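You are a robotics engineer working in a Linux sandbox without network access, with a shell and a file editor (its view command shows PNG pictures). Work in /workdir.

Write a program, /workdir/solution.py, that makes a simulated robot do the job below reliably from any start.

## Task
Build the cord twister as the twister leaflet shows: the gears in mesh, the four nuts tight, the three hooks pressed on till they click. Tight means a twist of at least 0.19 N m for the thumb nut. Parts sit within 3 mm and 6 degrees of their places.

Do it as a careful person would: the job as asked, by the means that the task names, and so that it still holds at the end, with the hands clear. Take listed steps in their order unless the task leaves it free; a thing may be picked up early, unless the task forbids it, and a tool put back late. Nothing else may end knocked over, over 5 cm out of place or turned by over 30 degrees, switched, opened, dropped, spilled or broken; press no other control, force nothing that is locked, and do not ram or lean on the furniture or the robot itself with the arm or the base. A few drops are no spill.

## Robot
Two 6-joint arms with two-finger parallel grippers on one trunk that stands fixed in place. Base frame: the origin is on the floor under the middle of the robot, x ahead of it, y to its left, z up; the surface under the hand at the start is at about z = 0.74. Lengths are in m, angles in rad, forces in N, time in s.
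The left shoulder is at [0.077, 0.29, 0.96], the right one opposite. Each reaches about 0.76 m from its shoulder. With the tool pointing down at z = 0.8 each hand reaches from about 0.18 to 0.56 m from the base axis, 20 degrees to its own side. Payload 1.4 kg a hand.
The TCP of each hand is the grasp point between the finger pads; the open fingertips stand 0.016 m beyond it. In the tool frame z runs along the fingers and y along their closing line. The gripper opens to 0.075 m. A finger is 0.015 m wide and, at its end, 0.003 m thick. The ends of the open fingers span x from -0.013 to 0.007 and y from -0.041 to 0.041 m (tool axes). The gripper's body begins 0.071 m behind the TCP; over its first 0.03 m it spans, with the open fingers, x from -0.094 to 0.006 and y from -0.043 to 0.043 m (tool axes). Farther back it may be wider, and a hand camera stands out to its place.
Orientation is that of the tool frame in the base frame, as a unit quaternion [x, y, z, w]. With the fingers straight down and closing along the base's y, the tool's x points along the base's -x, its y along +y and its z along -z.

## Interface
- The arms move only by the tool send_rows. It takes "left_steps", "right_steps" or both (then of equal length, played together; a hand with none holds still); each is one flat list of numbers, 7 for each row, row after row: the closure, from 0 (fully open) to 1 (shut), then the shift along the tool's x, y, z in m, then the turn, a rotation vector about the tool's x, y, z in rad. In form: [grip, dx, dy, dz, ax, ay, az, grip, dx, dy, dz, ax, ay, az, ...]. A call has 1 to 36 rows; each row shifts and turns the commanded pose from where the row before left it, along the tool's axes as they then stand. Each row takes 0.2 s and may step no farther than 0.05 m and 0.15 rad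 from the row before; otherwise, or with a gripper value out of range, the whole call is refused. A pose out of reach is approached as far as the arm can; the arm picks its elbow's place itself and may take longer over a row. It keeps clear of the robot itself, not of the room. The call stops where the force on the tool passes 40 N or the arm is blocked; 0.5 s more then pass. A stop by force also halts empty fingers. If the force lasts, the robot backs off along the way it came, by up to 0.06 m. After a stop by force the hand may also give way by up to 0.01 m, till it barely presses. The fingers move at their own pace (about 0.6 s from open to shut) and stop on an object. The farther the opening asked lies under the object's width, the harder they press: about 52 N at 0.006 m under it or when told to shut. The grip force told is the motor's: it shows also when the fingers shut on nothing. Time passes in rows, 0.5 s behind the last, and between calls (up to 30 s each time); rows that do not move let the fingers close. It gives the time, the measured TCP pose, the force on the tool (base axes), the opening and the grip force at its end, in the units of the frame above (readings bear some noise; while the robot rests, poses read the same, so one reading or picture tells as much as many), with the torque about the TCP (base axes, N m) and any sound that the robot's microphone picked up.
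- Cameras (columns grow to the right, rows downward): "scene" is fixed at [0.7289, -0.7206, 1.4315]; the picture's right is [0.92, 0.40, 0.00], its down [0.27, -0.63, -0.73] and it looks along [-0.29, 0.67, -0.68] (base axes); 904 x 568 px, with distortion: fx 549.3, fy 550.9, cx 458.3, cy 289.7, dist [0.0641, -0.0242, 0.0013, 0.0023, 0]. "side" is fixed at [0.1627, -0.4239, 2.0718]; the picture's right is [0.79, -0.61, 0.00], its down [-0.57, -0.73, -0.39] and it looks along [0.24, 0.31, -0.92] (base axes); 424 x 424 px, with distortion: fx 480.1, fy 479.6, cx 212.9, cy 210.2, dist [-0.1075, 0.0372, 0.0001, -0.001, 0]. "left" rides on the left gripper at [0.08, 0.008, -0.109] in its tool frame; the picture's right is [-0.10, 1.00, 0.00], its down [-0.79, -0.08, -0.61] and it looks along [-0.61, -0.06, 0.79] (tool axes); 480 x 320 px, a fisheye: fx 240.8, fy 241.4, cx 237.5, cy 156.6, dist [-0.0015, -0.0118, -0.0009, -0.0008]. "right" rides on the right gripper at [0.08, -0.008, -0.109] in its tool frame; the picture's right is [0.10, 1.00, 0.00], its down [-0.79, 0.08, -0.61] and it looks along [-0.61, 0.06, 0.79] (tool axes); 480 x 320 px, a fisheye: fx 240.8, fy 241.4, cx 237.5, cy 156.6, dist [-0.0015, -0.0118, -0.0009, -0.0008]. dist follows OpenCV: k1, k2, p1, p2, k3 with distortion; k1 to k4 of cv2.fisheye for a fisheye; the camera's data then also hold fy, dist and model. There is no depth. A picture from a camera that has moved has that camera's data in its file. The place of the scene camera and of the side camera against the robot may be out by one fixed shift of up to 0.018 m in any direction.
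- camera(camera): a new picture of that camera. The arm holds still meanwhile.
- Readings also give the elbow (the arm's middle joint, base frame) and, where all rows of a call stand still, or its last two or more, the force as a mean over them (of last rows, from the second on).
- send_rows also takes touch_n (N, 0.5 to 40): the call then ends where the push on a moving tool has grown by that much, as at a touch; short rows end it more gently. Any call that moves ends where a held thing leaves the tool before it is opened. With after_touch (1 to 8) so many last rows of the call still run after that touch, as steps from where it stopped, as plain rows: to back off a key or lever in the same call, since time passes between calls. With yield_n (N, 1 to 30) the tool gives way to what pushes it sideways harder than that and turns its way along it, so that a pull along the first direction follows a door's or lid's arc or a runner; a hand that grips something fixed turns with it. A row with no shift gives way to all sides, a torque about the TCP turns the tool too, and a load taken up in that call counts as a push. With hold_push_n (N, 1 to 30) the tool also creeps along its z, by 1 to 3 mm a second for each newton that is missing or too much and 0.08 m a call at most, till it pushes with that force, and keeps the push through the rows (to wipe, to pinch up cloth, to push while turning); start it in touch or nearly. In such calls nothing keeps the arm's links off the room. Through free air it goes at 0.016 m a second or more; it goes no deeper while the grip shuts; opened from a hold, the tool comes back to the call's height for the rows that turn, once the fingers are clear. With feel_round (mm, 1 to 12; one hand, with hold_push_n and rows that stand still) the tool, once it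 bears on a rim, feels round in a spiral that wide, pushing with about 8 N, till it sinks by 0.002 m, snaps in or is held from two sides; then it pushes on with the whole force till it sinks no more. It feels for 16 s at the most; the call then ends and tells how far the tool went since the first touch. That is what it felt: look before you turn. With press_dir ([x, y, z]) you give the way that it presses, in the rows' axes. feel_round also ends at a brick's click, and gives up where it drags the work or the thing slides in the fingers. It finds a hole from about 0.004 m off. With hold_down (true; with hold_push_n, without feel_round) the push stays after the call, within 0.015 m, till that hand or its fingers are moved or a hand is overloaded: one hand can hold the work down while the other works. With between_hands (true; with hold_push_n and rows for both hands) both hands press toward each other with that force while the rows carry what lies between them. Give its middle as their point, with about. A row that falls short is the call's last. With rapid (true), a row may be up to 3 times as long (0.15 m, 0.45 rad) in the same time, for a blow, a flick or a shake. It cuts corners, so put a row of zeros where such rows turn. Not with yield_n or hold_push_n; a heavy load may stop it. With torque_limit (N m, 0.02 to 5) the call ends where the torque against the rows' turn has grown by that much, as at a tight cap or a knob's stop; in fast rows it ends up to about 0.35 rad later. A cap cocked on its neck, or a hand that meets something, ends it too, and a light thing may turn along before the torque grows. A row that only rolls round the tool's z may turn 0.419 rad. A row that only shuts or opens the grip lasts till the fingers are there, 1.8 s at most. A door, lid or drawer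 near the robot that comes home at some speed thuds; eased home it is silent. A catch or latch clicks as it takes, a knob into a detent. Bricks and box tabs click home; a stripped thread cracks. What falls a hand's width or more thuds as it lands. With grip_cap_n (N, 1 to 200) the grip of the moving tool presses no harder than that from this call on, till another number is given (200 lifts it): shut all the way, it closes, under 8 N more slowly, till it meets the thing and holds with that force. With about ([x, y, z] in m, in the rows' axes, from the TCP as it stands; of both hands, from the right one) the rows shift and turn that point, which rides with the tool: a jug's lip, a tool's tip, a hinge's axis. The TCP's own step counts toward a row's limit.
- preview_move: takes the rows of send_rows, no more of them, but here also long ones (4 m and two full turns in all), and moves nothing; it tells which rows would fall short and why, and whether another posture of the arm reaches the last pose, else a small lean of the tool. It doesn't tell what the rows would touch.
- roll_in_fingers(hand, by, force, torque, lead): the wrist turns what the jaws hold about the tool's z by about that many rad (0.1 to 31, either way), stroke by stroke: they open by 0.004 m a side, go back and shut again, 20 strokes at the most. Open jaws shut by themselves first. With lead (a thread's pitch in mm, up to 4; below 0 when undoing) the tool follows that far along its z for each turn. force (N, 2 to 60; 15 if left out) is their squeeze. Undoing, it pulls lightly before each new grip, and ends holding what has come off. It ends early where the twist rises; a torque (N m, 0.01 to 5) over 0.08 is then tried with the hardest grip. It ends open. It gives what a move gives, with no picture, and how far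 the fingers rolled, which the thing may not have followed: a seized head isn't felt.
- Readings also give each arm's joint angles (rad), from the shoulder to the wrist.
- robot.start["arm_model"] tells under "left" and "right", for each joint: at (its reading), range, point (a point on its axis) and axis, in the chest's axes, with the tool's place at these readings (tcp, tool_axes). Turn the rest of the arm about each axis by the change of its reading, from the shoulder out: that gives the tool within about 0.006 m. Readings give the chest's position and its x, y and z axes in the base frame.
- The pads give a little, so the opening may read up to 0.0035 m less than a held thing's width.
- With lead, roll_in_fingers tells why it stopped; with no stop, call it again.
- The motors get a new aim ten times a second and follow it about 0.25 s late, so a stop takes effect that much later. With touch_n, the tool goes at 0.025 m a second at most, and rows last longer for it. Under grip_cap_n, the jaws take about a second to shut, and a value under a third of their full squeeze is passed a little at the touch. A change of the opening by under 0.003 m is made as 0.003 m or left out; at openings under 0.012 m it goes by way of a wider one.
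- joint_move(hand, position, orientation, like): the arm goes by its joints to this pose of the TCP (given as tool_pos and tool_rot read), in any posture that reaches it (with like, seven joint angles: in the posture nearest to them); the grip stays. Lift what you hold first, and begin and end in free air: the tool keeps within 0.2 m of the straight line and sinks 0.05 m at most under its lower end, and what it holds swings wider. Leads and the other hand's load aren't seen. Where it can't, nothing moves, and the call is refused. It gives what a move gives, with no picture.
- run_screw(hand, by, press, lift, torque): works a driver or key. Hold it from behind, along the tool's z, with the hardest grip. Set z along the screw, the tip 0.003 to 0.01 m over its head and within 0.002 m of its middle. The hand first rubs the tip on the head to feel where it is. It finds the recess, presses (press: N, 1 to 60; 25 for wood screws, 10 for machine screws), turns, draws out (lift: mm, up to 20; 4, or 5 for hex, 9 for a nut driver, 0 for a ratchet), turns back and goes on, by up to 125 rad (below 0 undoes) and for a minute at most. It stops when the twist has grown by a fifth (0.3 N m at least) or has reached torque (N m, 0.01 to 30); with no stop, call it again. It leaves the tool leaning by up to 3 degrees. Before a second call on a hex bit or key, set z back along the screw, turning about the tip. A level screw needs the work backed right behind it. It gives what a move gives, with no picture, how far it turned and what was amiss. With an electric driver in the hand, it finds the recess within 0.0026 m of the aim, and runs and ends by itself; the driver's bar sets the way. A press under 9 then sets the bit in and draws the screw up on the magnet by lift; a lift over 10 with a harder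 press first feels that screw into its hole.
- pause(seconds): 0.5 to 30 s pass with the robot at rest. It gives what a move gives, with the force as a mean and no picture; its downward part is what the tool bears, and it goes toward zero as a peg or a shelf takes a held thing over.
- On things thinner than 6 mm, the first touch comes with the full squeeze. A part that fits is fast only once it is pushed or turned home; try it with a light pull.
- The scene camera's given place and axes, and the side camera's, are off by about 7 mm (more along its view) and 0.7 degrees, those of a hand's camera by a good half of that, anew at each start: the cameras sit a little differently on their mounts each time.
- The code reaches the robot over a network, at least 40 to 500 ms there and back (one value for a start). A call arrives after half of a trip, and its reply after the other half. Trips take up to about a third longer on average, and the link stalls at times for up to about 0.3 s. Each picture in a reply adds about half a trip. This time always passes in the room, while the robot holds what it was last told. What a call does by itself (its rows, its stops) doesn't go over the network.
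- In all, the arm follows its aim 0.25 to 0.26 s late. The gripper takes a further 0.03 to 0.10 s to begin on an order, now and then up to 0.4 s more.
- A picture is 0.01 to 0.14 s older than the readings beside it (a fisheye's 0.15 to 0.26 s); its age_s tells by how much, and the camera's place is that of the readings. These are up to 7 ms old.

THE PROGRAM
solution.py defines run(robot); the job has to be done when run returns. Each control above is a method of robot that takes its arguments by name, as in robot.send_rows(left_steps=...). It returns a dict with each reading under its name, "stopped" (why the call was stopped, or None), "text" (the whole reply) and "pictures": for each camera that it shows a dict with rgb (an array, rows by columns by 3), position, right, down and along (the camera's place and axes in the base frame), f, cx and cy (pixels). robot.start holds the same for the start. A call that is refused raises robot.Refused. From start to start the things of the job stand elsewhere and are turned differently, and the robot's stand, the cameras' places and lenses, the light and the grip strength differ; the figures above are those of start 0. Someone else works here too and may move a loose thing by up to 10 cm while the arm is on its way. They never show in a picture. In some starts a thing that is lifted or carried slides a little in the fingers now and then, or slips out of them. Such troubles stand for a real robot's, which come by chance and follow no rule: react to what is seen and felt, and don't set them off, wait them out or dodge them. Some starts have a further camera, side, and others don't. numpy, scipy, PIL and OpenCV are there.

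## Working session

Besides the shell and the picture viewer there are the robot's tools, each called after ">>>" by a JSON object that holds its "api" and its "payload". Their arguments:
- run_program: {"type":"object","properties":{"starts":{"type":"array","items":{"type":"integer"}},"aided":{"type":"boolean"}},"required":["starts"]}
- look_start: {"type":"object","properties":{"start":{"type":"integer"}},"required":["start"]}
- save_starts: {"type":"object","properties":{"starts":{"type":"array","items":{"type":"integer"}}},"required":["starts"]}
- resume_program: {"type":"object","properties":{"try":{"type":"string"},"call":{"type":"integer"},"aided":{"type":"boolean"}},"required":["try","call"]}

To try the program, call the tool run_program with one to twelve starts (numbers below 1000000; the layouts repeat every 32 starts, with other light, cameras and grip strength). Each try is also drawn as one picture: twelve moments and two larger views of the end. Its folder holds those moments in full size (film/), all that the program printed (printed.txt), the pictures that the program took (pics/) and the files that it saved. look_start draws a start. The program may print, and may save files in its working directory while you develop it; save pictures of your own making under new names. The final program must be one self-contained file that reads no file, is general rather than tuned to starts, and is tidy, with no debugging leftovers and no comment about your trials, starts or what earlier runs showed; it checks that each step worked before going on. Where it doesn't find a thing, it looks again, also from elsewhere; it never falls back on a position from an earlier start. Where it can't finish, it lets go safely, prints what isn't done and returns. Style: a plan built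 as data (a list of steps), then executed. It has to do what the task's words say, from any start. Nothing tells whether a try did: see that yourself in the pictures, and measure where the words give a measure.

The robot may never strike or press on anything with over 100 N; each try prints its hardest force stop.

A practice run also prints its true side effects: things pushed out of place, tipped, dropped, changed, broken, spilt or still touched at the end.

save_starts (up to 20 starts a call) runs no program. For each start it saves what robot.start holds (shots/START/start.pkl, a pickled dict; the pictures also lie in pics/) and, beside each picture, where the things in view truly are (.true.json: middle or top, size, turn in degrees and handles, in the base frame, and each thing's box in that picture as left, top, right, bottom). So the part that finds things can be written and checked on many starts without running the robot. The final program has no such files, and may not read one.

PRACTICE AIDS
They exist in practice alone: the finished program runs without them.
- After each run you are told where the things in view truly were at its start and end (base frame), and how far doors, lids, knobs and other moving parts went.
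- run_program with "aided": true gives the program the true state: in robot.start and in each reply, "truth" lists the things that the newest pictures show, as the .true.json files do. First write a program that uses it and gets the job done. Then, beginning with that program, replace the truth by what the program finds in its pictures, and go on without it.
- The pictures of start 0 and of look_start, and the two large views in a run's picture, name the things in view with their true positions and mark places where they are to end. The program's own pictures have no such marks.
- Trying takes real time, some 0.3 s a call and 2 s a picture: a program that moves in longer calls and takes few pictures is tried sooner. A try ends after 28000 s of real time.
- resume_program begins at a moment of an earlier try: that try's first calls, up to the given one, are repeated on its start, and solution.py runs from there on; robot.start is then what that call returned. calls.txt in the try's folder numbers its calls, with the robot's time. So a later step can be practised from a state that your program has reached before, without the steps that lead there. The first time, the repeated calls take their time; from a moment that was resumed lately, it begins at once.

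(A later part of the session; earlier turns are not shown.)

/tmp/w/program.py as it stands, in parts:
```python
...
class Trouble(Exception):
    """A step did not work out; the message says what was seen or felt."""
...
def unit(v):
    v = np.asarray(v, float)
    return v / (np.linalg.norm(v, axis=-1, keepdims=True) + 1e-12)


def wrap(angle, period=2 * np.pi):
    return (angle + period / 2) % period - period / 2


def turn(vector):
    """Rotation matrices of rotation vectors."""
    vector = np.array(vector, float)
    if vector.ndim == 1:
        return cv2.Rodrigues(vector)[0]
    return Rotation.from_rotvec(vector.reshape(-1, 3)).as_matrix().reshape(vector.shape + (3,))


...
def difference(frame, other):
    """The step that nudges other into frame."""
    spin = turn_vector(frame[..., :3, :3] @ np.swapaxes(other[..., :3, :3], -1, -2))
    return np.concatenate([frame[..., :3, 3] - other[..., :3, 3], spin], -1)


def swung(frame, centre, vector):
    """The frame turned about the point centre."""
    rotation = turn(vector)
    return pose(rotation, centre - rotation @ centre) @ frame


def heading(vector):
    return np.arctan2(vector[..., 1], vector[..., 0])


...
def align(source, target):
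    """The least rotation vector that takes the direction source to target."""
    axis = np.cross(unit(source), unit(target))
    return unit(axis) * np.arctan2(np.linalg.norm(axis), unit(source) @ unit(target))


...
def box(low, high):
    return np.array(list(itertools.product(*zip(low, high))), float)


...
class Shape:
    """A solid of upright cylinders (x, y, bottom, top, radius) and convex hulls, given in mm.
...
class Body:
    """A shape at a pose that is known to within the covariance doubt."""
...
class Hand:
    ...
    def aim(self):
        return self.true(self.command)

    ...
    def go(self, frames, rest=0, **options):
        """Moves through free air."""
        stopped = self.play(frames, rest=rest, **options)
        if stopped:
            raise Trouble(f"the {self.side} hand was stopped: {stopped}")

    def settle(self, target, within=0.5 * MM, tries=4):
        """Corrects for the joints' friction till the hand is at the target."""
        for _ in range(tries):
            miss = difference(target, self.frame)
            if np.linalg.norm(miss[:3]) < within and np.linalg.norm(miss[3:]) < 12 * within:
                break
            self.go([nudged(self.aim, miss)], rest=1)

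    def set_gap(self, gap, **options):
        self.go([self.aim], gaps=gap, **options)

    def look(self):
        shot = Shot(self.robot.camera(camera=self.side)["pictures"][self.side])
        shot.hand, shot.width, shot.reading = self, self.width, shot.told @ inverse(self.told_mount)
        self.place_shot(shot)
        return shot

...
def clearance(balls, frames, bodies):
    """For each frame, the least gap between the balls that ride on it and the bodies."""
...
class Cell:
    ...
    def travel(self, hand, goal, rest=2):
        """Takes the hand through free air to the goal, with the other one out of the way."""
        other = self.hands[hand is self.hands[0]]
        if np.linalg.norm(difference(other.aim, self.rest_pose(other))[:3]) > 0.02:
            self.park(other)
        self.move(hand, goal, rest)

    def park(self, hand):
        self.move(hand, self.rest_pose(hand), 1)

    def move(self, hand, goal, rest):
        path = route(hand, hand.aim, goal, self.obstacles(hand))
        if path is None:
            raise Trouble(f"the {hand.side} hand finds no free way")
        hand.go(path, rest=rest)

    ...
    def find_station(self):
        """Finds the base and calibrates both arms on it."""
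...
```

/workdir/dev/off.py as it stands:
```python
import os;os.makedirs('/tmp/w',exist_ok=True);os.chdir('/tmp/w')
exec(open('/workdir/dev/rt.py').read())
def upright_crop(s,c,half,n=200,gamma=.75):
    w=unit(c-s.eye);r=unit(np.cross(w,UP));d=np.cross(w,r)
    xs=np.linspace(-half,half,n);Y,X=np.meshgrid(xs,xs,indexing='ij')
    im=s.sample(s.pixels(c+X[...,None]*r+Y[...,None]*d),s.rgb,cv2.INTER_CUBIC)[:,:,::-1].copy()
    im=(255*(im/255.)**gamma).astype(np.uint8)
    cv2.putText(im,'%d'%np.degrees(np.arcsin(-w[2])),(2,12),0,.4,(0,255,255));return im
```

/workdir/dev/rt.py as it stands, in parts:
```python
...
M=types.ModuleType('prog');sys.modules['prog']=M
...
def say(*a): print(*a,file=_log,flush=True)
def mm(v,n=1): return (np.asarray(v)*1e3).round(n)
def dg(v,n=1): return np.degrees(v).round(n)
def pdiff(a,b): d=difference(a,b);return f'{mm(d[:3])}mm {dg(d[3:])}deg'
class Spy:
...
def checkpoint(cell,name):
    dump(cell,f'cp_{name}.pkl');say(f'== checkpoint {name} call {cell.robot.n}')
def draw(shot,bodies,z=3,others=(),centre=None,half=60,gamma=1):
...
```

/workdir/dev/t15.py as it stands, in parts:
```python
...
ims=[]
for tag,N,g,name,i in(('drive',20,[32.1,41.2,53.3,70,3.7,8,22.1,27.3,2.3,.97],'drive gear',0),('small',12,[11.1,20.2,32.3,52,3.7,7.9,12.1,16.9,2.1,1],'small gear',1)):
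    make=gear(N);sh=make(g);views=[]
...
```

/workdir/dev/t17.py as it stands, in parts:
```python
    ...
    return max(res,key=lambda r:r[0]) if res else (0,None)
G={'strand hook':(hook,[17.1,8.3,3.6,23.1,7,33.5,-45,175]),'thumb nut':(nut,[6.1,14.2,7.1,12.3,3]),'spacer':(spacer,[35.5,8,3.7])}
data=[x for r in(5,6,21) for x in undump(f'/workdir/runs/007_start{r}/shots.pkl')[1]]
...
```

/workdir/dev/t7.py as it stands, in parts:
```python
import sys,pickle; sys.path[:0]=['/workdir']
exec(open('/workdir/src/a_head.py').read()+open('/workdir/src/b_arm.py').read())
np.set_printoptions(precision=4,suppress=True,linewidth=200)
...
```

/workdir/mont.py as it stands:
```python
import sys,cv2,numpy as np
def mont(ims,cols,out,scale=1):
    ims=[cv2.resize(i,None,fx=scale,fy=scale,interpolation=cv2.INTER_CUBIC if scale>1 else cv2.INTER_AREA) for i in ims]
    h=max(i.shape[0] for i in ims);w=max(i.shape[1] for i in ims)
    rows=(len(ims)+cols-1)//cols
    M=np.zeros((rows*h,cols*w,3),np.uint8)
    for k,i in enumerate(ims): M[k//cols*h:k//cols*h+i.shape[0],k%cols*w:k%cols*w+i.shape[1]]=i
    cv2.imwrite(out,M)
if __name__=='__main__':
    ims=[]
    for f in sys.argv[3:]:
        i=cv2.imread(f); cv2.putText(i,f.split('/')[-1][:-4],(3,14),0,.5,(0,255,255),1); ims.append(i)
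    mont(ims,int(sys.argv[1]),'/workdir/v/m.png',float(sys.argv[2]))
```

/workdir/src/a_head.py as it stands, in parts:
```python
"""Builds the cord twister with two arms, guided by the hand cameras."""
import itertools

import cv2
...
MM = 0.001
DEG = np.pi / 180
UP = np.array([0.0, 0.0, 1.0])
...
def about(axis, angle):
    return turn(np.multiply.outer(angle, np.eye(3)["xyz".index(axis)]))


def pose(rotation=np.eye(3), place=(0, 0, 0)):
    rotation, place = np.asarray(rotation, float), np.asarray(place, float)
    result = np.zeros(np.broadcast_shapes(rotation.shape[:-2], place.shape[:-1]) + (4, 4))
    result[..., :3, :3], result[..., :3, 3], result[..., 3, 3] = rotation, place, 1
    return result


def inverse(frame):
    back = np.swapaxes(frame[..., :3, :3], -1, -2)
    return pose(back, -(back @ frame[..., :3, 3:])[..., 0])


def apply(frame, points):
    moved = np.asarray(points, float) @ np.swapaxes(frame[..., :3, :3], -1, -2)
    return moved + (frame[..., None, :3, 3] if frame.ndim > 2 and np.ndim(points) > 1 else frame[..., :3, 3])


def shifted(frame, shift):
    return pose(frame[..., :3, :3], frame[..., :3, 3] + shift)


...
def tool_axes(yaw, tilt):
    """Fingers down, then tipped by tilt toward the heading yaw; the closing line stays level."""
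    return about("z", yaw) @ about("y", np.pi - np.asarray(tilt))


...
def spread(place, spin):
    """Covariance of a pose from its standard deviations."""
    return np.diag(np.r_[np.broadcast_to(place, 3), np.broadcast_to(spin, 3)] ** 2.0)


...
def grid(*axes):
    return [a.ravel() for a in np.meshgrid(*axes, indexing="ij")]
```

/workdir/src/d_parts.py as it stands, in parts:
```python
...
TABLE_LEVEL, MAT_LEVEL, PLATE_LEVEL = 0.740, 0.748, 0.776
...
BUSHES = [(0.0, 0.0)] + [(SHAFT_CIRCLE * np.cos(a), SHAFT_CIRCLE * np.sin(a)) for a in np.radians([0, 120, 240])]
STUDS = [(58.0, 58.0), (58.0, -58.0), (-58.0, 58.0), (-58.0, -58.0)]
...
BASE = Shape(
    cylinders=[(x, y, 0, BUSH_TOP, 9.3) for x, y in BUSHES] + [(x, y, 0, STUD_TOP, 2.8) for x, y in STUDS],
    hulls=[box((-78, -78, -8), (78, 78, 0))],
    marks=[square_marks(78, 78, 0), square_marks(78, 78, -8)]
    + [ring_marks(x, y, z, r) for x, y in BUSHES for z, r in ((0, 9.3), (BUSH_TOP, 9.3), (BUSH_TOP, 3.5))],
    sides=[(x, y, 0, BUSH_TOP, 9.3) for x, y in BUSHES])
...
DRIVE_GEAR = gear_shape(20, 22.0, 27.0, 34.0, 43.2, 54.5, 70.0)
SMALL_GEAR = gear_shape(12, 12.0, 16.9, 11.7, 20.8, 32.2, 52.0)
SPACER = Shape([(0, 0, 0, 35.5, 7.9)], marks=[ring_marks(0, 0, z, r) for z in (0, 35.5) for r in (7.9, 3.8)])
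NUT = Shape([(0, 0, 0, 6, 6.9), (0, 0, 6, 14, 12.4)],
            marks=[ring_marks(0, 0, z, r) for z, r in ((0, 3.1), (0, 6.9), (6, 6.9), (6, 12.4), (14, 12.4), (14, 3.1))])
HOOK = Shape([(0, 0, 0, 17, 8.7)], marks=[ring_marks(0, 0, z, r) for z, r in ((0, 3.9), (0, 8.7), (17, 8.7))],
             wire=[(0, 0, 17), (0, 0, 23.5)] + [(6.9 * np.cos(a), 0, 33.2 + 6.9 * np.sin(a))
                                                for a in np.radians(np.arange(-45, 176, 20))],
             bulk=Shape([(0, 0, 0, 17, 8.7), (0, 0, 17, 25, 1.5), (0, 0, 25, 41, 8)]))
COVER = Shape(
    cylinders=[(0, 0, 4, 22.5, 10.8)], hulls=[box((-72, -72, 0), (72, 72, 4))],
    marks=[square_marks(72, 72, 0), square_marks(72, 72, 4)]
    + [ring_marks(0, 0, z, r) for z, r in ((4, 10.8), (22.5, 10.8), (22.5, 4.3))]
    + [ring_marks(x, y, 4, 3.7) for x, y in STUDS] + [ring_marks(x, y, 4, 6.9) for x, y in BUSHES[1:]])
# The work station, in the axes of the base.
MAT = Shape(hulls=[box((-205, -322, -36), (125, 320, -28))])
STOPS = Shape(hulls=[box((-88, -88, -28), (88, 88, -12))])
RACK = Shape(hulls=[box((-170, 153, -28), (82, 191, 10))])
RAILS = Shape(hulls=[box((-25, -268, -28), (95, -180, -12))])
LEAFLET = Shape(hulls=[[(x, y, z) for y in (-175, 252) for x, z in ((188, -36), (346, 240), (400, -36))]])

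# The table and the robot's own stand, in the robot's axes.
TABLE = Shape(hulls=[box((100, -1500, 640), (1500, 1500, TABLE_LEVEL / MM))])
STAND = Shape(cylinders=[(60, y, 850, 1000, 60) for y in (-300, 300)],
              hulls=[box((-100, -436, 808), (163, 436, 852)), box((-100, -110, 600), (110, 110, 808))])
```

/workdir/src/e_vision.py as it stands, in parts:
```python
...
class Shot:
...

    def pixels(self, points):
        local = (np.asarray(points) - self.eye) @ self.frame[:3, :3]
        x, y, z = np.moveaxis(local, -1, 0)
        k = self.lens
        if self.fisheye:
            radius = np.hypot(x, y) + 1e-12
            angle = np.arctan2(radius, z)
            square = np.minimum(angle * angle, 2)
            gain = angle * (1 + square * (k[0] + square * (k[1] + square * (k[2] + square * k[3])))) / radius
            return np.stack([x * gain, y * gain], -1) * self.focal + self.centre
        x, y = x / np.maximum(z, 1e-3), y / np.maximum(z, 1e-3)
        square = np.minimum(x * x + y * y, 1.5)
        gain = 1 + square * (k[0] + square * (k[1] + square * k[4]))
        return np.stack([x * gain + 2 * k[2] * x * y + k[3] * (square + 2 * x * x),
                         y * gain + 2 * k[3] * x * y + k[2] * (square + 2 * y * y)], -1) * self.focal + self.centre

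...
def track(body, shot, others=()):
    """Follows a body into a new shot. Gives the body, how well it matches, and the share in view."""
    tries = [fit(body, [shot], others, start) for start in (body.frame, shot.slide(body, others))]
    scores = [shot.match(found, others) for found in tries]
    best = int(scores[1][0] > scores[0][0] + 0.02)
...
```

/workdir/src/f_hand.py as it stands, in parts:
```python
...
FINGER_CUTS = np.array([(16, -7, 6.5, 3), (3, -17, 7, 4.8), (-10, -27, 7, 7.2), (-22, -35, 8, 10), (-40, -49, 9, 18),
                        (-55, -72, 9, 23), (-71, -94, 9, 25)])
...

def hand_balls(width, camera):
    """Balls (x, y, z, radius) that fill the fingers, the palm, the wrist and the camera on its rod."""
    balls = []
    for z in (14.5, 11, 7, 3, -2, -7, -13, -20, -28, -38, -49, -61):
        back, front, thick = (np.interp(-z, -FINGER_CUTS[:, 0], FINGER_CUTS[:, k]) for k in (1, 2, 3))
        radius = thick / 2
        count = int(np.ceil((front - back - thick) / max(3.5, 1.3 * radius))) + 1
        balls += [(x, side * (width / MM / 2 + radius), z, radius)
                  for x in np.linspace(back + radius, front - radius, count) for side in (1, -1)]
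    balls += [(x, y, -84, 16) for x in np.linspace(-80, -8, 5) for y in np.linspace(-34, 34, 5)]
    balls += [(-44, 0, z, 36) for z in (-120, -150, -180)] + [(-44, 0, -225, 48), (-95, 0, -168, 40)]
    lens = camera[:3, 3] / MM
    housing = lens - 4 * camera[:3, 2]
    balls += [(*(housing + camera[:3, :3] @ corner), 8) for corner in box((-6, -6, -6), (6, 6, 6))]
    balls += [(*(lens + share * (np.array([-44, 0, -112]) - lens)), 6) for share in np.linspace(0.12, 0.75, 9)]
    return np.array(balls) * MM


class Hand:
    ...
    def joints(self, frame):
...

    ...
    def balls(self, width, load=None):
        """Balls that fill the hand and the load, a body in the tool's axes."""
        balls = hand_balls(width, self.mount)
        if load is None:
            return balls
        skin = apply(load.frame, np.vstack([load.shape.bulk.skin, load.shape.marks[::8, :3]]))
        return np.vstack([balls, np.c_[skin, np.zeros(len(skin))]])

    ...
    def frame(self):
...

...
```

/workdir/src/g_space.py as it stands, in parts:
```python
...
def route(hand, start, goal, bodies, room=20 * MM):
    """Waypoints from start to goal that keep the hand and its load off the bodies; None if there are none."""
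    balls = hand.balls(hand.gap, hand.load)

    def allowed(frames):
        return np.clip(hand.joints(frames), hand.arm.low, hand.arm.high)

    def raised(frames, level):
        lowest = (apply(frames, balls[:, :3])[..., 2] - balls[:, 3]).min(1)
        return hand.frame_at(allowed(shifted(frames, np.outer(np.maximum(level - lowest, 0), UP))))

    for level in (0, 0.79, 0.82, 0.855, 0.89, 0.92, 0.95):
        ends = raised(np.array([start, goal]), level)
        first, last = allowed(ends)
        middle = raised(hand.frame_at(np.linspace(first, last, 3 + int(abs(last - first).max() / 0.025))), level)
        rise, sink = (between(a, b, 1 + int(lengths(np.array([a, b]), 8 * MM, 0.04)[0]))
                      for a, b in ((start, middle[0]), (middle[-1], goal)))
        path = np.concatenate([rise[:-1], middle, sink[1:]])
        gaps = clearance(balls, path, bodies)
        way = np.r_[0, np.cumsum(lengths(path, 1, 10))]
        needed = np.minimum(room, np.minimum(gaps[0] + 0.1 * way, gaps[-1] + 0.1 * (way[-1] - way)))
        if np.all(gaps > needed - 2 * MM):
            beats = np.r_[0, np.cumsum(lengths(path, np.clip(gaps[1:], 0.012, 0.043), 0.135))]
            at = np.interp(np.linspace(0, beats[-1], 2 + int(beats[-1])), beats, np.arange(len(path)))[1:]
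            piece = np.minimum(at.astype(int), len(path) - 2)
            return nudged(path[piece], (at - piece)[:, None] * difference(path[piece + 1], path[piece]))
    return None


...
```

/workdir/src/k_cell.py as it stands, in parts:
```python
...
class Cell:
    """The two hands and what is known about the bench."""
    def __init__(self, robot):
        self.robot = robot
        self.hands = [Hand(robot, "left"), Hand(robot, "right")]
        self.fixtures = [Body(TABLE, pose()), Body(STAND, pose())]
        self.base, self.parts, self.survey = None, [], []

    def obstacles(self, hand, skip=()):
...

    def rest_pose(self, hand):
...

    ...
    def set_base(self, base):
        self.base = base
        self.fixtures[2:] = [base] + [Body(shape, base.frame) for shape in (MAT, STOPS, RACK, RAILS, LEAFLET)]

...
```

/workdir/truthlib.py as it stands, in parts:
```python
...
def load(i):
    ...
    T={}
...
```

```bash
cd /workdir
python3 - <<'EOF'
p='/workdir/src/d_parts.py';s=open(p).read()
s=s.replace('''# The table and the robot's own stand, in the robot's axes.
TABLE = Shape(hulls=[box((100, -1500, 640), (1500, 1500, TABLE_LEVEL / MM))])
''','''TABLE = Shape(hulls=[box((-245, -1000, -136), (1000, 1000, -36))])

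# The robot's own stand, in the robot's axes.
''').replace("box((-205, -322, -36), (125, 320, -28))","box((-205, -322, -60), (125, 320, -28))").replace("(400, -36))]])\n\nTABLE","(400, -36))]])\nTABLE")
open(p,'w').write(s)
p='/workdir/src/k_cell.py';s=open(p).read()
s=s.replace("self.fixtures = [Body(TABLE, pose()), Body(STAND, pose())]","self.fixtures = [Body(STAND, pose()), Body(TABLE, pose(place=(0.4, 0, PLATE_LEVEL)))]")
s=s.replace("self.fixtures[2:] = [base] + [Body(shape, base.frame) for shape in (MAT, STOPS, RACK, RAILS, LEAFLET)]","self.fixtures[1:] = [base] + [Body(shape, base.frame) for shape in (TABLE, MAT, STOPS, RACK, RAILS, LEAFLET)]")
open(p,'w').write(s)
EOF
cat > src/i_grasp.py <<'EOF'

# ---------------------------------------------------------------- grasps

SPARE_GAP = 10 * MM
FLIPPED = about("x", np.pi)


def pad_contact(points):
    """Which points (x, y, z in the tool's axes) lie between the finger pads."""
    x, z = points[..., 0] / MM, points[..., 2] / MM
    return (z < 15.5) & (z > -14) & (x < 6) & (x > np.interp(-z, -FINGER_CUTS[:, 0], FINGER_CUTS[:, 1]) + 1)


class Kind:
    """A kind of part.

    holds are the round sections (bottom, top, diameter) that the fingers may pinch. rests maps the tilts at which
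    it may be let go on the bench to the tilts at which it then lies. teeth is how often its outline repeats in a
    turn, if its turn matters. flips tells that both ends are alike.
    """

    def __init__(self, name, shape, holds, rests, teeth=0, flips=False):
        self.name, self.shape, self.rests, self.teeth, self.flips = name, shape, rests, teeth, flips
        tables = [self.pinches(*np.array(hold) * MM) for hold in holds]
        self.grasps, self.widths, self.flaws = (np.concatenate(column) for column in zip(*tables))

    def pinches(self, bottom, top, width):
        """Tool poses in the part's axes that close along its y, with their widths and what each lacks in hold."""
        pads = np.array([(-4, 0, 0), (-2, 0, 5), (0, 0, 9), (0, 0, 12.5)]) * MM
        heights = np.linspace(bottom + 2 * MM, top - 2 * MM, 2 + int((top - bottom) / (7 * MM)))
        tilt, pad, height = grid(np.radians(np.arange(-180, 180, 5)), np.arange(len(pads)), heights)
        axes = tool_axes(0, tilt)
        grasps = pose(axes, np.outer(height, UP) - (axes @ pads[pad][..., None])[..., 0])
        line = apply(inverse(grasps), np.outer(np.arange(bottom + 0.25 * MM, top, 0.5 * MM), UP))
        errors = 1.5 * MM * np.array([(1, 0, 0), (-1, 0, 0), (0, 0, 1), (0, 0, -1)])
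        contact = np.min([pad_contact(line + error).sum(1) for error in errors], 0) * 0.5 * MM
        free = clearance(hand_balls(width + 4 * MM), grasps, [Body(self.shape, pose())])
        good = (contact > 1.9 * MM) & (free > 1.5 * MM)
        flaws = 1.5 * np.clip(1 - contact / (10 * MM), 0, 1) ** 2 + 0.5 * (pad == 3) + 0.1 * (pad == 2)
        return grasps[good], np.full(good.sum(), width), flaws[good]


class Stances:
    """The ways in which the hands can hold a part at any of the given frames, each with a cost.

    The costs first count reach and height alone; check adds the nearness of obstacles.
    """

    def __init__(self, hands, kind, frames, grasps, widths):
        self.hands, self.kind, self.frames = hands, kind, frames
        rise = frames[:, 2, :3] @ grasps[:, :3, [0, 2]].transpose(2, 1, 0)
        at, grasp = np.nonzero((rise[1] < -0.15) & (rise[0] < 0.7) & (abs(frames[:, 2, 1:2]) < 0.55))
        floors = np.minimum(apply(frames, kind.shape.skin)[..., 2].min(1), MAT_LEVEL).clip(TABLE_LEVEL)
        columns = []
        for k, hand in enumerate(hands):
            balls = hand.balls(20 * MM)
            balls = balls[ConvexHull(balls[:, :3]).vertices]
            for piece in np.array_split(np.arange(len(at)), 1 + len(at) // 20000):
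                tools = frames[at[piece]] @ grasps[grasp[piece]]
                margin = hand.margin(tools)
                heights = tools[:, 2, 3:] + tools[:, 2, :3] @ balls[:, :3].T - balls[:, 3]
                room = np.minimum(heights.min(1) - TABLE_LEVEL, heights[:, balls[:, 2] > 0].min(1) - floors[at[piece]])
                good = (margin > 0.02) & (room > LEAST_ROOM)
                tools, piece = tools[good], piece[good]
                cost = (np.clip(1 - margin[good] / 0.4, 0, 1) ** 2 + 0.6 * (1 + tools[:, 2, 2])
                        + 2 * abs(tools[:, 2, 1]) + 0.05 * abs(hand.joints(tools)[:, 5]))
                columns.append((np.full(len(piece), k), at[piece], grasp[piece], tools, cost, crowding(room[good])))
        self.hand, self.at, self.grasp, self.tools, self.plain, crowded = map(np.concatenate, zip(*columns))
        self.widths, self.cost = widths[self.grasp], self.plain + crowded
        self.checked, self.ways = np.zeros(len(self.cost), bool), np.tile(UP, (len(self.cost), 1))

    def check(self, chosen, obstacles):
        """Finds the way in and out of the chosen stances, straight up or along the fingers, and their true costs."""
        own = [Body(self.kind.shape, pose())]
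        for k, width in set(zip(self.hand[chosen], self.widths[chosen])):
            these = chosen[(self.hand[chosen] == k) & (self.widths[chosen] == width)]
            hand, tools = self.hands[k], self.tools[these]
            balls, bodies = hand.balls(width + SPARE_GAP), obstacles(hand)
            to_part = inverse(self.frames[self.at[these]])

            def scrapes(ways):
                return np.any([clearance(balls, to_part @ shifted(tools, s * MM * ways), own) < 1.5 * MM
                               for s in (6, 14, 24)], 0)

            ways = np.where(scrapes(UP)[:, None], -tools[:, :3, 2], UP)
            path = [tools, shifted(tools, 15 * MM * UP), shifted(tools, HOVER * ways)]
            room = np.min([clearance(balls, frames, bodies) - extra * MM for frames, extra in zip(path, (0, 1, 3))], 0)
            blocked = (room < LEAST_ROOM) | scrapes(ways) | (hand.margin(path[2]) < 0.01)
            self.cost[these] = np.where(blocked, np.inf, self.plain[these] + crowding(room))
            self.checked[these], self.ways[these] = True, ways


HOVER, LEAST_ROOM = 35 * MM, 1.5 * MM


def crowding(room):
    return 2 * np.clip(1 - room / (6 * MM), 0, 1) ** 2


def spins(frame, start=0.0):
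    return frame @ pose(about("z", start + np.radians(np.arange(0, 360, 10))))


def resting_frames(kind, spot):
    """Frames in which the part may be let go on the spot, and a label of the pose that each one ends in."""
    frames, labels = [], []
    for (tilt, rest), sign, yaw in itertools.product(kind.rests.items(), (1, -1), range(0, 360, 20)):
        if tilt or sign > 0:
            axes = about("z", yaw * DEG) @ about("y", sign * tilt * DEG)
            middle, lowest = axes @ kind.shape.middle, (kind.shape.skin @ axes[2]).min()
            frames.append(pose(axes, spot - [middle[0], middle[1], lowest]))
            labels.append((*spot, rest, (yaw + 90 - 90 * sign) % 360 if rest % 180 else 0))
    return frames, labels


class Move:
    """One pick and put: the hand, its pose and way out at either end, and the part's frame at the far end."""

    def __init__(self, stances, pick, put, final, cost):
        self.hand, self.width = stances.hands[stances.hand[pick]], stances.widths[pick]
        self.pick, self.put, self.final, self.cost = stances.tools[pick], stances.tools[put], final, cost
        self.pick_way, self.put_way = stances.ways[pick], stances.ways[put]
        self.goal = stances.frames[stances.at[put]]


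def plan_move(hands, part, goals, spots, obstacles):
    """The first move of the cheapest chain that takes the part to a goal, setting it down on spots if need be.

    goals are pairs of a frame and a cost. The search runs over poses of the part and grasps, linked by stances.
    """
    kind, axes = part.kind, part.frame[:3, :3]
    level = np.arctan2(-axes[2, 1], -axes[2, 0]) if abs(axes[2, 2]) < 0.99 else 0.0
    ends = [(frame, cost) for frame, cost in goals] + [(flipped(f, kind), cost) for f, cost in goals if kind.flips]
    frames = [spins(frame, level) for frame in [part.frame] + [frame for frame, _ in ends]]
    extra = np.repeat([0] + [cost for _, cost in ends], 36)
    places = [0] * 36 + [1] * 36 * len(ends)
    phases = list(np.arange(len(places)) % (36 // np.gcd(36, kind.teeth))) if part.meshes else [0] * len(places)
    names = {}
    for spot in spots:
        resting, labels = resting_frames(kind, spot)
        frames.append(np.array(resting).reshape(-1, 4, 4))
        places += [names.setdefault(label, 2 + len(names)) for label in labels]
    stances = Stances(hands, kind, np.concatenate(frames), kind.grasps, kind.widths)
    padding = np.zeros(len(places) - len(extra), int)
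    place, extra, phase = (np.r_[column, padding][stances.at] for column in (places, extra, phases))
    _, grasp = np.unique((phase * 2 + stances.hand) * len(kind.grasps) + stances.grasp, return_inverse=True)
    flaws = kind.flaws[stances.grasp]

    def least(index, values):
        found = np.full(max(len(names) + 2, index.max(initial=0) + 1), np.inf)
        np.minimum.at(found, index, values)
        return found

    def spread_from(source, leave, arrive):
        """Least costs from the source pose to each stance's pose and grasp."""
        at_pose = np.where(np.arange(len(names) + 2) == source, 0, np.inf)
        for _ in range(3 if spots else 1):
            in_hand = least(grasp, at_pose[place] + leave)
            at_pose = np.minimum(at_pose, least(place, in_hand[grasp] + arrive))
        return at_pose[place], in_hand[grasp]

    for _ in range(200):
        picks = np.where(place == 1, np.inf, stances.cost + flaws + 3 * (place > 1))
        puts = np.where(place == 0, np.inf, stances.cost + extra)
        before_pick, before_put = spread_from(0, picks, puts)
        after_put, after_pick = spread_from(1, puts, picks)
        through = np.minimum(before_pick + picks + after_pick, before_put + puts + after_put)
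        best = through.min(initial=np.inf)
        if np.isinf(best):
            return None
        if np.all(stances.checked[through < best + 1e-6]):
            pick = np.where(place == 0, picks + after_pick, np.inf).argmin()
            put = np.where(grasp == grasp[pick], puts + after_put, np.inf).argmin()
            return Move(stances, pick, put, place[put] == 1, best)
        waiting = np.flatnonzero(~stances.checked & np.isfinite(through))
        stances.check(waiting[np.argsort(through[waiting])[:150]], obstacles)
    return None


def flipped(frame, kind):
    return frame @ pose(FLIPPED, 2 * kind.shape.middle[2] * UP)


DRIVE = Kind("drive gear", DRIVE_GEAR, [(43.2, 54.5, 15.8), (54.5, 68, 7.4), (34, 43.2, 53.5)], {54: 54, 40: 54, 70: 54},
             teeth=20)
PINION = Kind("small gear", SMALL_GEAR, [(20.8, 32.2, 15.8), (32.2, 50, 7.4)], {39: 39, 55: 39}, teeth=12)
SLEEVE = Kind("spacer", SPACER, [(0, 35.5, 15.8)], {0: 0, 90: 90, 180: 180}, flips=True)
THUMB_NUT = Kind("thumb nut", NUT, [(6, 14, 24.8)], {0: 0, 12: 0, 50: 50, 65: 50, 90: 90, 100: 90})
STRAND_HOOK = Kind("hook", HOOK, [(0, 17, 17.4)], {0: 0, 12: 0, 90: 90})
LID = Kind("cover", COVER, [(4, 22.5, 21.6)], {0: 0}, teeth=1)


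class Part(Body):
    """A part of the kit. seen_from is the hand and the joints at its last sighting."""

    def __init__(self, kind, frame, doubt):
        super().__init__(kind.shape, frame, doubt)
        self.kind, self.seen_from, self.fitted, self.meshes = kind, None, False, kind in (PINION, LID)
EOF
python3 - <<'EOF'
p='/workdir/src/f_hand.py';s=open(p).read()
s=s.replace('''def hand_balls(width, camera):
    """Balls (x, y, z, radius) that fill the fingers, the palm, the wrist and the camera on its rod."""''','''def hand_balls(width):
    """Balls (x, y, z, radius) that fill the fingers, the palm and the wrist."""''')
s=s.replace('''(-95, 0, -168, 40)]
    lens =''','''(-95, 0, -168, 40)]
    return np.array(balls) * MM


def camera_balls(camera):
    """Balls that fill the hand camera and its rod."""
    lens =''').replace("    balls += [(*(housing","    balls = [(*(housing")
s=s.replace("balls = hand_balls(width, self.mount)","balls = np.vstack([hand_balls(width), camera_balls(self.mount)])")
s=s.replace("def hand_balls(width):","@functools.lru_cache(maxsize=64)\ndef hand_balls(width):")
open(p,'w').write(s)
p='/workdir/src/a_head.py';s=open(p).read()
s=s.replace("import itertools\n","import copy\nimport functools\nimport itertools\n")
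open(p,'w').write(s)
EOF
cat >> dev/rt.py <<'EOF'
KINDS_BY={'drive gear':DRIVE,'small gear':PINION,'spacer':SLEEVE,'thumb nut':THUMB_NUT,'strand hook':STRAND_HOOK,'gear cover':LID}
EOF
cat > dev/t19.py <<'EOF'
import time;t0=time.time()
exec(open('/workdir/dev/off.py').read());print('import',time.time()-t0)
import truthlib
print([(k.name,len(k.grasps)) for k in KINDS_BY.values()])
def mock(i):
    st,T=truthlib.load(i);cell=Cell(type('r',(),{'start':st}))
    cv=np.array([t for t in T if t['name']=='gear cover'][0]['centre'])
    cell.set_base(Body(BASE,pose(place=[cv[0]-.035,cv[1]+.224,PLATE_LEVEL])))
    for h in cell.hands: h.command=h.reading=cell.rest_pose(h)
    for t in T:
        k=KINDS_BY[t['name']];R=about('z',np.radians(t['yaw']+(90 if k is LID else 0)))@about('y',np.radians(t['tilt']))
        F=pose(R,np.array(t['centre'])-R@k.shape.middle)
        if t['tilt']>3: F=shifted(F,UP*(max(t['foot_top_z'][0],.74)-apply(F,k.shape.skin)[:,2].min()))
        cell.parts.append(Part(k,F,spread(.001,.01)))
    return cell
def goals(cell):
    B=cell.base.frame;at=lambda x,y,z:B@pose(place=np.array([x,y,z])*MM)
    G=[(DRIVE,at(0,0,12.2-34),[0])]+[(PINION,at(x,y,.5),[0]) for x,y in BUSHES[1:]]+[(SLEEVE,at(x,y,0),[0,.012]) for x,y in STUDS]+[(LID,at(0,0,35.5),[0])]
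    return G+[(THUMB_NUT,at(x,y,52),[0]) for x,y in STUDS]+[(STRAND_HOOK,at(x,y,41),[0]) for x,y in BUSHES[1:]]
def tilt(T): return int(round(np.degrees(np.arctan2(-T[2,0],-T[2,2]))))
if __name__=='__main__':
  for i in map(int,sys.argv[1:]):
    cell=mock(i);o=[];t0=time.time()
    for k,G,drops in goals(cell):
        p=min((p for p in cell.parts if p.kind is k and not p.fitted),key=lambda p:np.linalg.norm(p.middle-G[:3,3]))
        obs=lambda h:cell.obstacles(h,[p]);gs=[(shifted(G,UP*d),d*30) for d in drops]
        m=plan_move(cell.hands,p,gs,[],obs)
        if m is None or m.cost>4:
            b=cell.base.frame[:3,3];m=plan_move(cell.hands,p,gs,[np.array([b[0]-.16,.4 if b[1]>.1 else .2 if b[1]>.05 else .25,.748]),np.array([b[0]-.16,b[1]-.26,.748])],obs)
        o.append(k.name[:2]+(':NONE' if m is None else f':{m.hand.side[0]}{tilt(m.pick)}>{tilt(m.put)}{"" if m.final else "*"}({m.cost:.1f})'))
        p.frame=G;p.fitted=True
        if k is THUMB_NUT: p.frame=shifted(G,-.0125*UP)
    print(i,round(time.time()-t0),' '.join(o),flush=True)
EOF
python3 dev/t19.py 5 6 21 26 30
```

```text
import 0.6458368301391602
[('drive gear', 983), ('small gear', 268), ('spacer', 2016), ('thumb nut', 864), ('hook', 1152), ('cover', 161)]
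5 10 dr:l5>5(0.2) sm:l5>5(0.0) sm:l0>0(0.0) sm:l0>0(0.0) sp:l0>0(0.0) sp:l10>10(0.0) sp:l10>10(0.0) sp:r5>5(0.0) co:l25>25(0.1) th:l0>0(0.4) th:r1>55(1.7) th:r25>25(0.8) th:r0>0(0.4) ho:l0>0*(6.4) ho:NONE ho:NONE
6 9 dr:l10>10(0.2) sm:l20>20(0.1) sm:l5>5(0.0) sm:l10>10(0.0) sp:l35>35(0.3) sp:l30>30(0.2) sp:l20>20(0.1) sp:r20>20(0.1) co:r40>40(0.3) th:l-1>50(1.7) th:l-2>55(1.7) th:NONE th:r25>25(0.7) ho:NONE ho:NONE ho:NONE
21 8 dr:l25>25(0.3) sm:l30>30(0.2) sm:l15>15(0.1) sm:l20>20(0.1) sp:l30>30(0.2) sp:NONE sp:NONE sp:l25>25(0.1) co:r50>50(0.4) th:NONE th:l-10>80(2.1) th:r50>50(1.1) th:r30>30(0.8) ho:NONE ho:l-10>80(3.1) ho:NONE
26 4 dr:l35>35(0.4) sm:l45>45(0.4) sm:l25>25(0.2) sm:l30>30(0.2) sp:l45>45(0.4) sp:l50>50(0.4) sp:l20>20(0.1) sp:r40>40(0.3) co:r60>60(0.7) th:l45>45(1.0) th:l50>50(1.1) th:r55>55(1.4) th:r40>40(0.9) ho:NONE ho:l0>0*(6.3) ho:l-10>80(2.4)
30 5 dr:l40>40(0.4) sm:l45>45(0.4) sm:l30>30(0.2) sm:l35>35(0.2) sp:NONE sp:l55>55(0.6) sp:r50>50(0.4) sp:r35>35(0.2) co:r55>55(0.5) th:l-10>80(2.0) th:l55>55(1.2) th:l40>40(1.3) th:r35>35(0.9) ho:NONE ho:NONE ho:l-10>80(2.6)
```

```bash
cd /workdir && python3 - <<'EOF'
p='/workdir/src/g_space.py';s=open(p).read()
s=s.replace("balls = hand.balls(hand.gap, hand.load)","balls = hand.balls(max(hand.gap, hand.width), hand.load)")
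open(p,'w').write(s)
p='/workdir/src/e_vision.py';s=open(p).read()
s=s.replace('''    def pixels(self, points):''','''    def from_tool(self):
        """The same shot in the axes of the tool that took it."""
        shot = copy.copy(self)
        shot.frame, shot.blockers = inverse(self.tool) @ self.frame, [Body(self.blockers[0].shape, pose())]
        return shot

    def pixels(self, points):''')
open(p,'w').write(s)
EOF
cat > src/m_handle.py <<'EOF'

# ---------------------------------------------------------------- picking and placing

def carried(tool, old, new, teeth=0):
    """The tool pose that stands to a round part at the frame new as it stood to it at the frame old."""
    rotation = turn(align(old[:3, 2], new[:3, 2]))
    if teeth:
        spin = heading(new[:3, :3].T @ rotation @ old[:3, 0])
        rotation = turn(-wrap(spin, 2 * np.pi / teeth) * new[:3, 2]) @ rotation
    return pose(rotation, new[:3, 3] - rotation @ old[:3, 3]) @ tool


class Handler(Cell):
    """Picks parts up and sets them down, watching them with the hand cameras."""

    def others(self, part):
        return [b for b in self.fixtures[1:] + self.parts if b is not part and b.frame is not None]

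    def sight(self, hand, part, shot=None):
        """Brings the part's pose up to date from a new picture. Gives how well it matched and the share in view."""
        shot = shot or hand.look()
        joints = hand.arm.joints(shot.reading)
        same_hand = part.seen_from is not None and part.seen_from[0] is hand
        drift = min(0.4 + 2.5 * np.linalg.norm(joints - part.seen_from[1]), 3) if same_hand else 3
        blurred = Body(part.shape, part.frame, part.doubt + spread(drift * MM * np.array([1, 1, 0.6]), drift * 0.2 * DEG))
        body, score, share = track(blurred, shot, self.others(part))
        if score > 0.25:
            part.frame, part.doubt, part.seen_from = body.frame, body.doubt, (hand, joints)
        return score, share

    def pick(self, part, move):
        hand, planned = move.hand, part.frame
        teeth = part.kind.teeth * part.meshes

        def grasp():
            return carried(move.pick, planned, part.frame, teeth)

        hand.gap = move.width + SPARE_GAP
        self.travel(hand, shifted(grasp(), HOVER * move.pick_way), rest=3)
        self.sight(hand, part)
        hand.go([shifted(grasp(), s * MM * move.pick_way) for s in (28, 20, 12, 5, 0)], rest=2)
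        hand.settle(grasp(), 1.0 * MM)
        self.sight(hand, part)
        hand.settle(grasp(), 0.8 * MM)
        before = inverse(hand.frame) @ part.frame
        hand.set_gap(0, rest=2)
        if abs(hand.width + 1.5 * MM - move.width) > 3 * MM:
            raise Trouble(f"the fingers closed to {hand.width / MM:.0f} mm on the {part.kind.name}")
        self.take(hand, part, before)
        hand.go([shifted(hand.aim, s * MM * UP) for s in (4, 10, 20, 35)], rest=3)
        self.inspect(hand)

    def take(self, hand, part, frame):
        """Notes the part as held. The pads centre it and bring its axis into their plane."""
        axis = frame[:3, 2] * [1, 0, 1]
        nearest = frame[:3, 3] - frame[:3, 2] * (frame[:3, 3] @ frame[:3, 2])
        frame = shifted(swung(frame, nearest, align(frame[:3, 2], axis)), [0, -nearest[1], 0])
        spin = np.outer(unit(axis), unit(axis)) * ((3 if part.kind.teeth else 20) * DEG) ** 2
        doubt = spread(np.array([0.8, 0.3, 0.8]) * MM, np.array([0.5, 1.0, 0.5]) * DEG) + block_diag(np.zeros((3, 3)), spin)
        hand.load, hand.part = Body(part.shape, frame, doubt), part
        self.parts.remove(part)

    def inspect(self, hand, shot=None):
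        """Brings the pose of the held part in the fingers up to date."""
        shot = shot or hand.look()
        load = hand.load
        blurred = Body(load.shape, load.frame, load.doubt + spread(np.array([0.3, 0.05, 0.3]) * MM, 0.3 * DEG))
        others = [Body(b.shape, inverse(shot.tool) @ b.frame) for b in self.others(None)]
        body, score, share = track(blurred, shot.from_tool(), others)
        if score > 0.25:
            hand.load = body
        return score, share

    def release(self, hand, way):
        part = hand.part
        part.frame, part.seen_from = hand.frame @ hand.load.frame, None
        part.doubt = spread(1.5 * MM, 2 * DEG)
        hand.load = hand.part = None
        self.parts.append(part)
        hand.set_gap(hand.width + 1.5 * MM + SPARE_GAP, rest=1)
        hand.go([shifted(hand.aim, s * MM * way) for s in (6, 14, 24, 35)], rest=3)

    def sight_base(self, hand, shot):
        """The shift of the base, as this shot shows it, from where the hand's calibration has it."""
        held = [Body(hand.load.shape, shot.tool @ hand.load.frame)] if hand.load else []
        guess = Body(BASE, self.base.frame, spread(1.5 * MM, 0.4 * DEG))
        body, score, share = track(guess, shot, self.others(self.base) + held)
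        return body.frame @ inverse(self.base.frame) if score > 0.25 else pose()

    def line_up(self, hand, goal, tool, height):
        """Holds the part the height above the goal, on its axis. Gives the tool pose that would seat it."""
        teeth = hand.part.kind.teeth * hand.part.meshes
        for _ in range(4):
            shot = hand.look()
            self.inspect(hand, shot)
            seat = carried(tool, tool @ hand.load.frame, self.sight_base(hand, shot) @ goal, teeth)
            miss = difference(shifted(seat, height * UP), hand.frame)
            hand.settle(shifted(seat, height * UP), 0.4 * MM)
            if np.linalg.norm(miss[:3]) < 4 * MM and np.linalg.norm(miss[3:]) < 2 * DEG:
                break
        return seat
EOF
cat >> dev/rt.py <<'EOF'
_track=M.track;TRACKS=[]
def _tr(body,shot,others=(),*a,**k):
    b,sc,sh=_track(body,shot,others,*a,**k)
    if VERBOSE[0]:
        name=[k for k,v in M.__dict__.items() if v is body.shape];name=name[0] if name else '?'
        n=len(TRACKS);TRACKS.append(0)
        say(f'    track{n} {name} sc {sc:.2f} sh {sh:.2f} moved {pdiff(b.frame,body.frame)} sd {mm(np.sqrt(np.diag(b.doubt))[:3])} at {mm(b.frame[:3,3])}')
        if VERBOSE[0]>1:
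            os.makedirs('ov',exist_ok=True);half=min(200,int(max(body.shape.radius*1.3,.03)*240/np.linalg.norm(b.middle-shot.eye)))
            z=max(2,int(round(150/half)));im=draw(shot,[b],z,others,centre=b.middle,half=half,gamma=.75)
            cv2.imwrite(f'ov/{n:03d}.jpg',im)
    return b,sc,sh
VERBOSE=[0];M.track=_tr
def seed_truth(cell,T):
    for t in T:
        k=KINDS_BY[t['name']];R=about('z',np.radians(t['yaw']+(90 if k is LID else 0)))@about('y',np.radians(t['tilt']))
        cell.parts.append(Part(k,pose(R,np.array(t['centre'])-R@k.shape.middle),spread([.003,.003,.001],np.radians([.3,.3,3]))))
def seat_frame(cell,x,y,z): return cell.base.frame@pose(place=np.array([x,y,z])*MM)
EOF
cat > solution.py <<'EOF'
exec(open('/workdir/dev/rt.py').read())
def descend(hand,seat,heights,tag=''):
    for h in heights:
        tgt=shifted(seat,h*MM*UP);d=tgt[2,3]-hand.aim[2,3]
        hand.go([shifted(hand.aim,d*UP)],rest=2,stride=.004)
        say('   ',tag,'h',h,'at',pdiff(hand.frame,seat))
def run(robot):
    robot=Spy(robot);cell=Handler(robot);VERBOSE[0]=2
    cell.find_station();seed_truth(cell,robot.start['truth']);checkpoint(cell,'cal')
    jobs=[(DRIVE,(0,0,12.2-34),34)]+[(PINION,(x,y,.5),11.7) for x,y in BUSHES[1:]]+[(SLEEVE,(x,y,0),54.3) for x,y in STUDS]+[(LID,(0,0,35.5),18.8)]
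    for n,(k,g,mouth) in enumerate(jobs):
        G=seat_frame(cell,*g)
        if k is PINION:
            a=heading(np.array(g[:2]));ph=heading((inverse(cell.base.frame)@drive.frame)[:3,0])
            G=G@pose(about('z',a+np.pi+(a-ph)*20/12+np.pi/12))
        p=min((p for p in cell.parts if p.kind is k and not p.fitted),key=lambda p:np.linalg.norm(p.middle-G[:3,3]))
        m=plan_move(cell.hands,p,[(G,0)],[],lambda h:cell.obstacles(h,[p]));hand=m.hand
        say('=====',k.name,hand.side,m.cost,'width',m.width,'tilt',dg(np.arctan2(-m.pick[2,0],-m.pick[2,2])))
        cell.pick(p,m)
        tool=carried(m.put,m.put@hand.load.frame,m.goal,k.teeth*p.meshes)
        cell.travel(hand,shifted(tool,(mouth+12)*MM*UP),rest=3)
        seat=cell.line_up(hand,m.goal,tool,(mouth+8)*MM)
        say('    lined',pdiff(hand.frame,seat))
        descend(hand,seat,[mouth+2,mouth-2,mouth-5]+list(np.arange(mouth-9,-1,-6))+[-3])
        cell.inspect(hand)
        cell.release(hand,m.put_way);p.fitted=True
        cell.sight(hand,p);say('   result',pdiff(inverse(cell.base.frame)@p.frame,inverse(cell.base.frame)@G))
        if k is DRIVE: drive=p
        checkpoint(cell,f's{n}')
    for h in cell.hands: cell.park(h)
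EOF
```

```text
(no output)
```

>>> {"api": "run_program", "payload": {"starts": [5], "aided": true}}

```text
start 5: the program ran to its end; ended at 547 s after 355 calls; force stops 0; side effects: none; picture: runs/009_start5/film.png
truly, at the start (base frame, m): drive gear middle [0.539, 0.395, 0.783], turned 103.0 degrees; small gear middle [0.415, 0.29, 0.8], turned -90.0 degrees; small gear middle [0.355, 0.29, 0.8], turned -90.0 degrees; small gear middle [0.295, 0.29, 0.8], turned -90.0 degrees; spacer middle [0.373, -0.033, 0.766], turned 15.0 degrees; spacer middle [0.323, -0.025, 0.766], turned -96.0 degrees; spacer middle [0.312, -0.184, 0.766], turned 34.0 degrees; spacer middle [0.307, -0.138, 0.766], turned 159.0 degrees; gear cover middle [0.472, -0.107, 0.775], turned -90.0 degrees; thumb nut middle [0.322, 0.023, 0.755], turned -70.0 degrees; thumb nut middle [0.229, 0.132, 0.751], turned 63.0 degrees; thumb nut middle [0.341, -0.265, 0.747], turned 42.0 degrees; thumb nut middle [0.396, -0.224, 0.747], turned -178.0 degrees; strand hook middle [0.257, 0.218, 0.756], turned 117.0 degrees; strand hook middle [0.284, 0.355, 0.756], turned -38.0 degrees; strand hook middle [0.274, 0.396, 0.756], turned 25.0 degrees
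truly, at the end (base frame, m): drive gear middle [0.44, 0.115, 0.791], turned 90.0 degrees; small gear middle [0.481, 0.115, 0.805], turned -110.0 degrees; small gear middle [0.42, 0.15, 0.805], turned -113.0 degrees; small gear middle [0.42, 0.08, 0.805], turned -123.0 degrees; spacer middle [0.498, 0.173, 0.796], turned 39.0 degrees; spacer middle [0.498, 0.057, 0.796], turned -71.0 degrees; spacer middle [0.381, 0.057, 0.796], turned -11.0 degrees; spacer middle [0.381, 0.173, 0.796], turned -160.0 degrees; gear cover middle [0.443, 0.119, 0.842], turned -59.0 degrees; thumb nut middle [0.322, 0.023, 0.755], turned -70.0 degrees; thumb nut middle [0.229, 0.132, 0.751], turned 62.0 degrees; thumb nut middle [0.341, -0.265, 0.747], turned 42.0 degrees; thumb nut middle [0.396, -0.224, 0.747], turned -178.0 degrees; strand hook middle [0.257, 0.218, 0.756], turned 117.0 degrees; strand hook middle [0.284, 0.355, 0.756], turned -38.0 degrees; strand hook middle [0.274, 0.397, 0.756], turned 25.0 degrees
```

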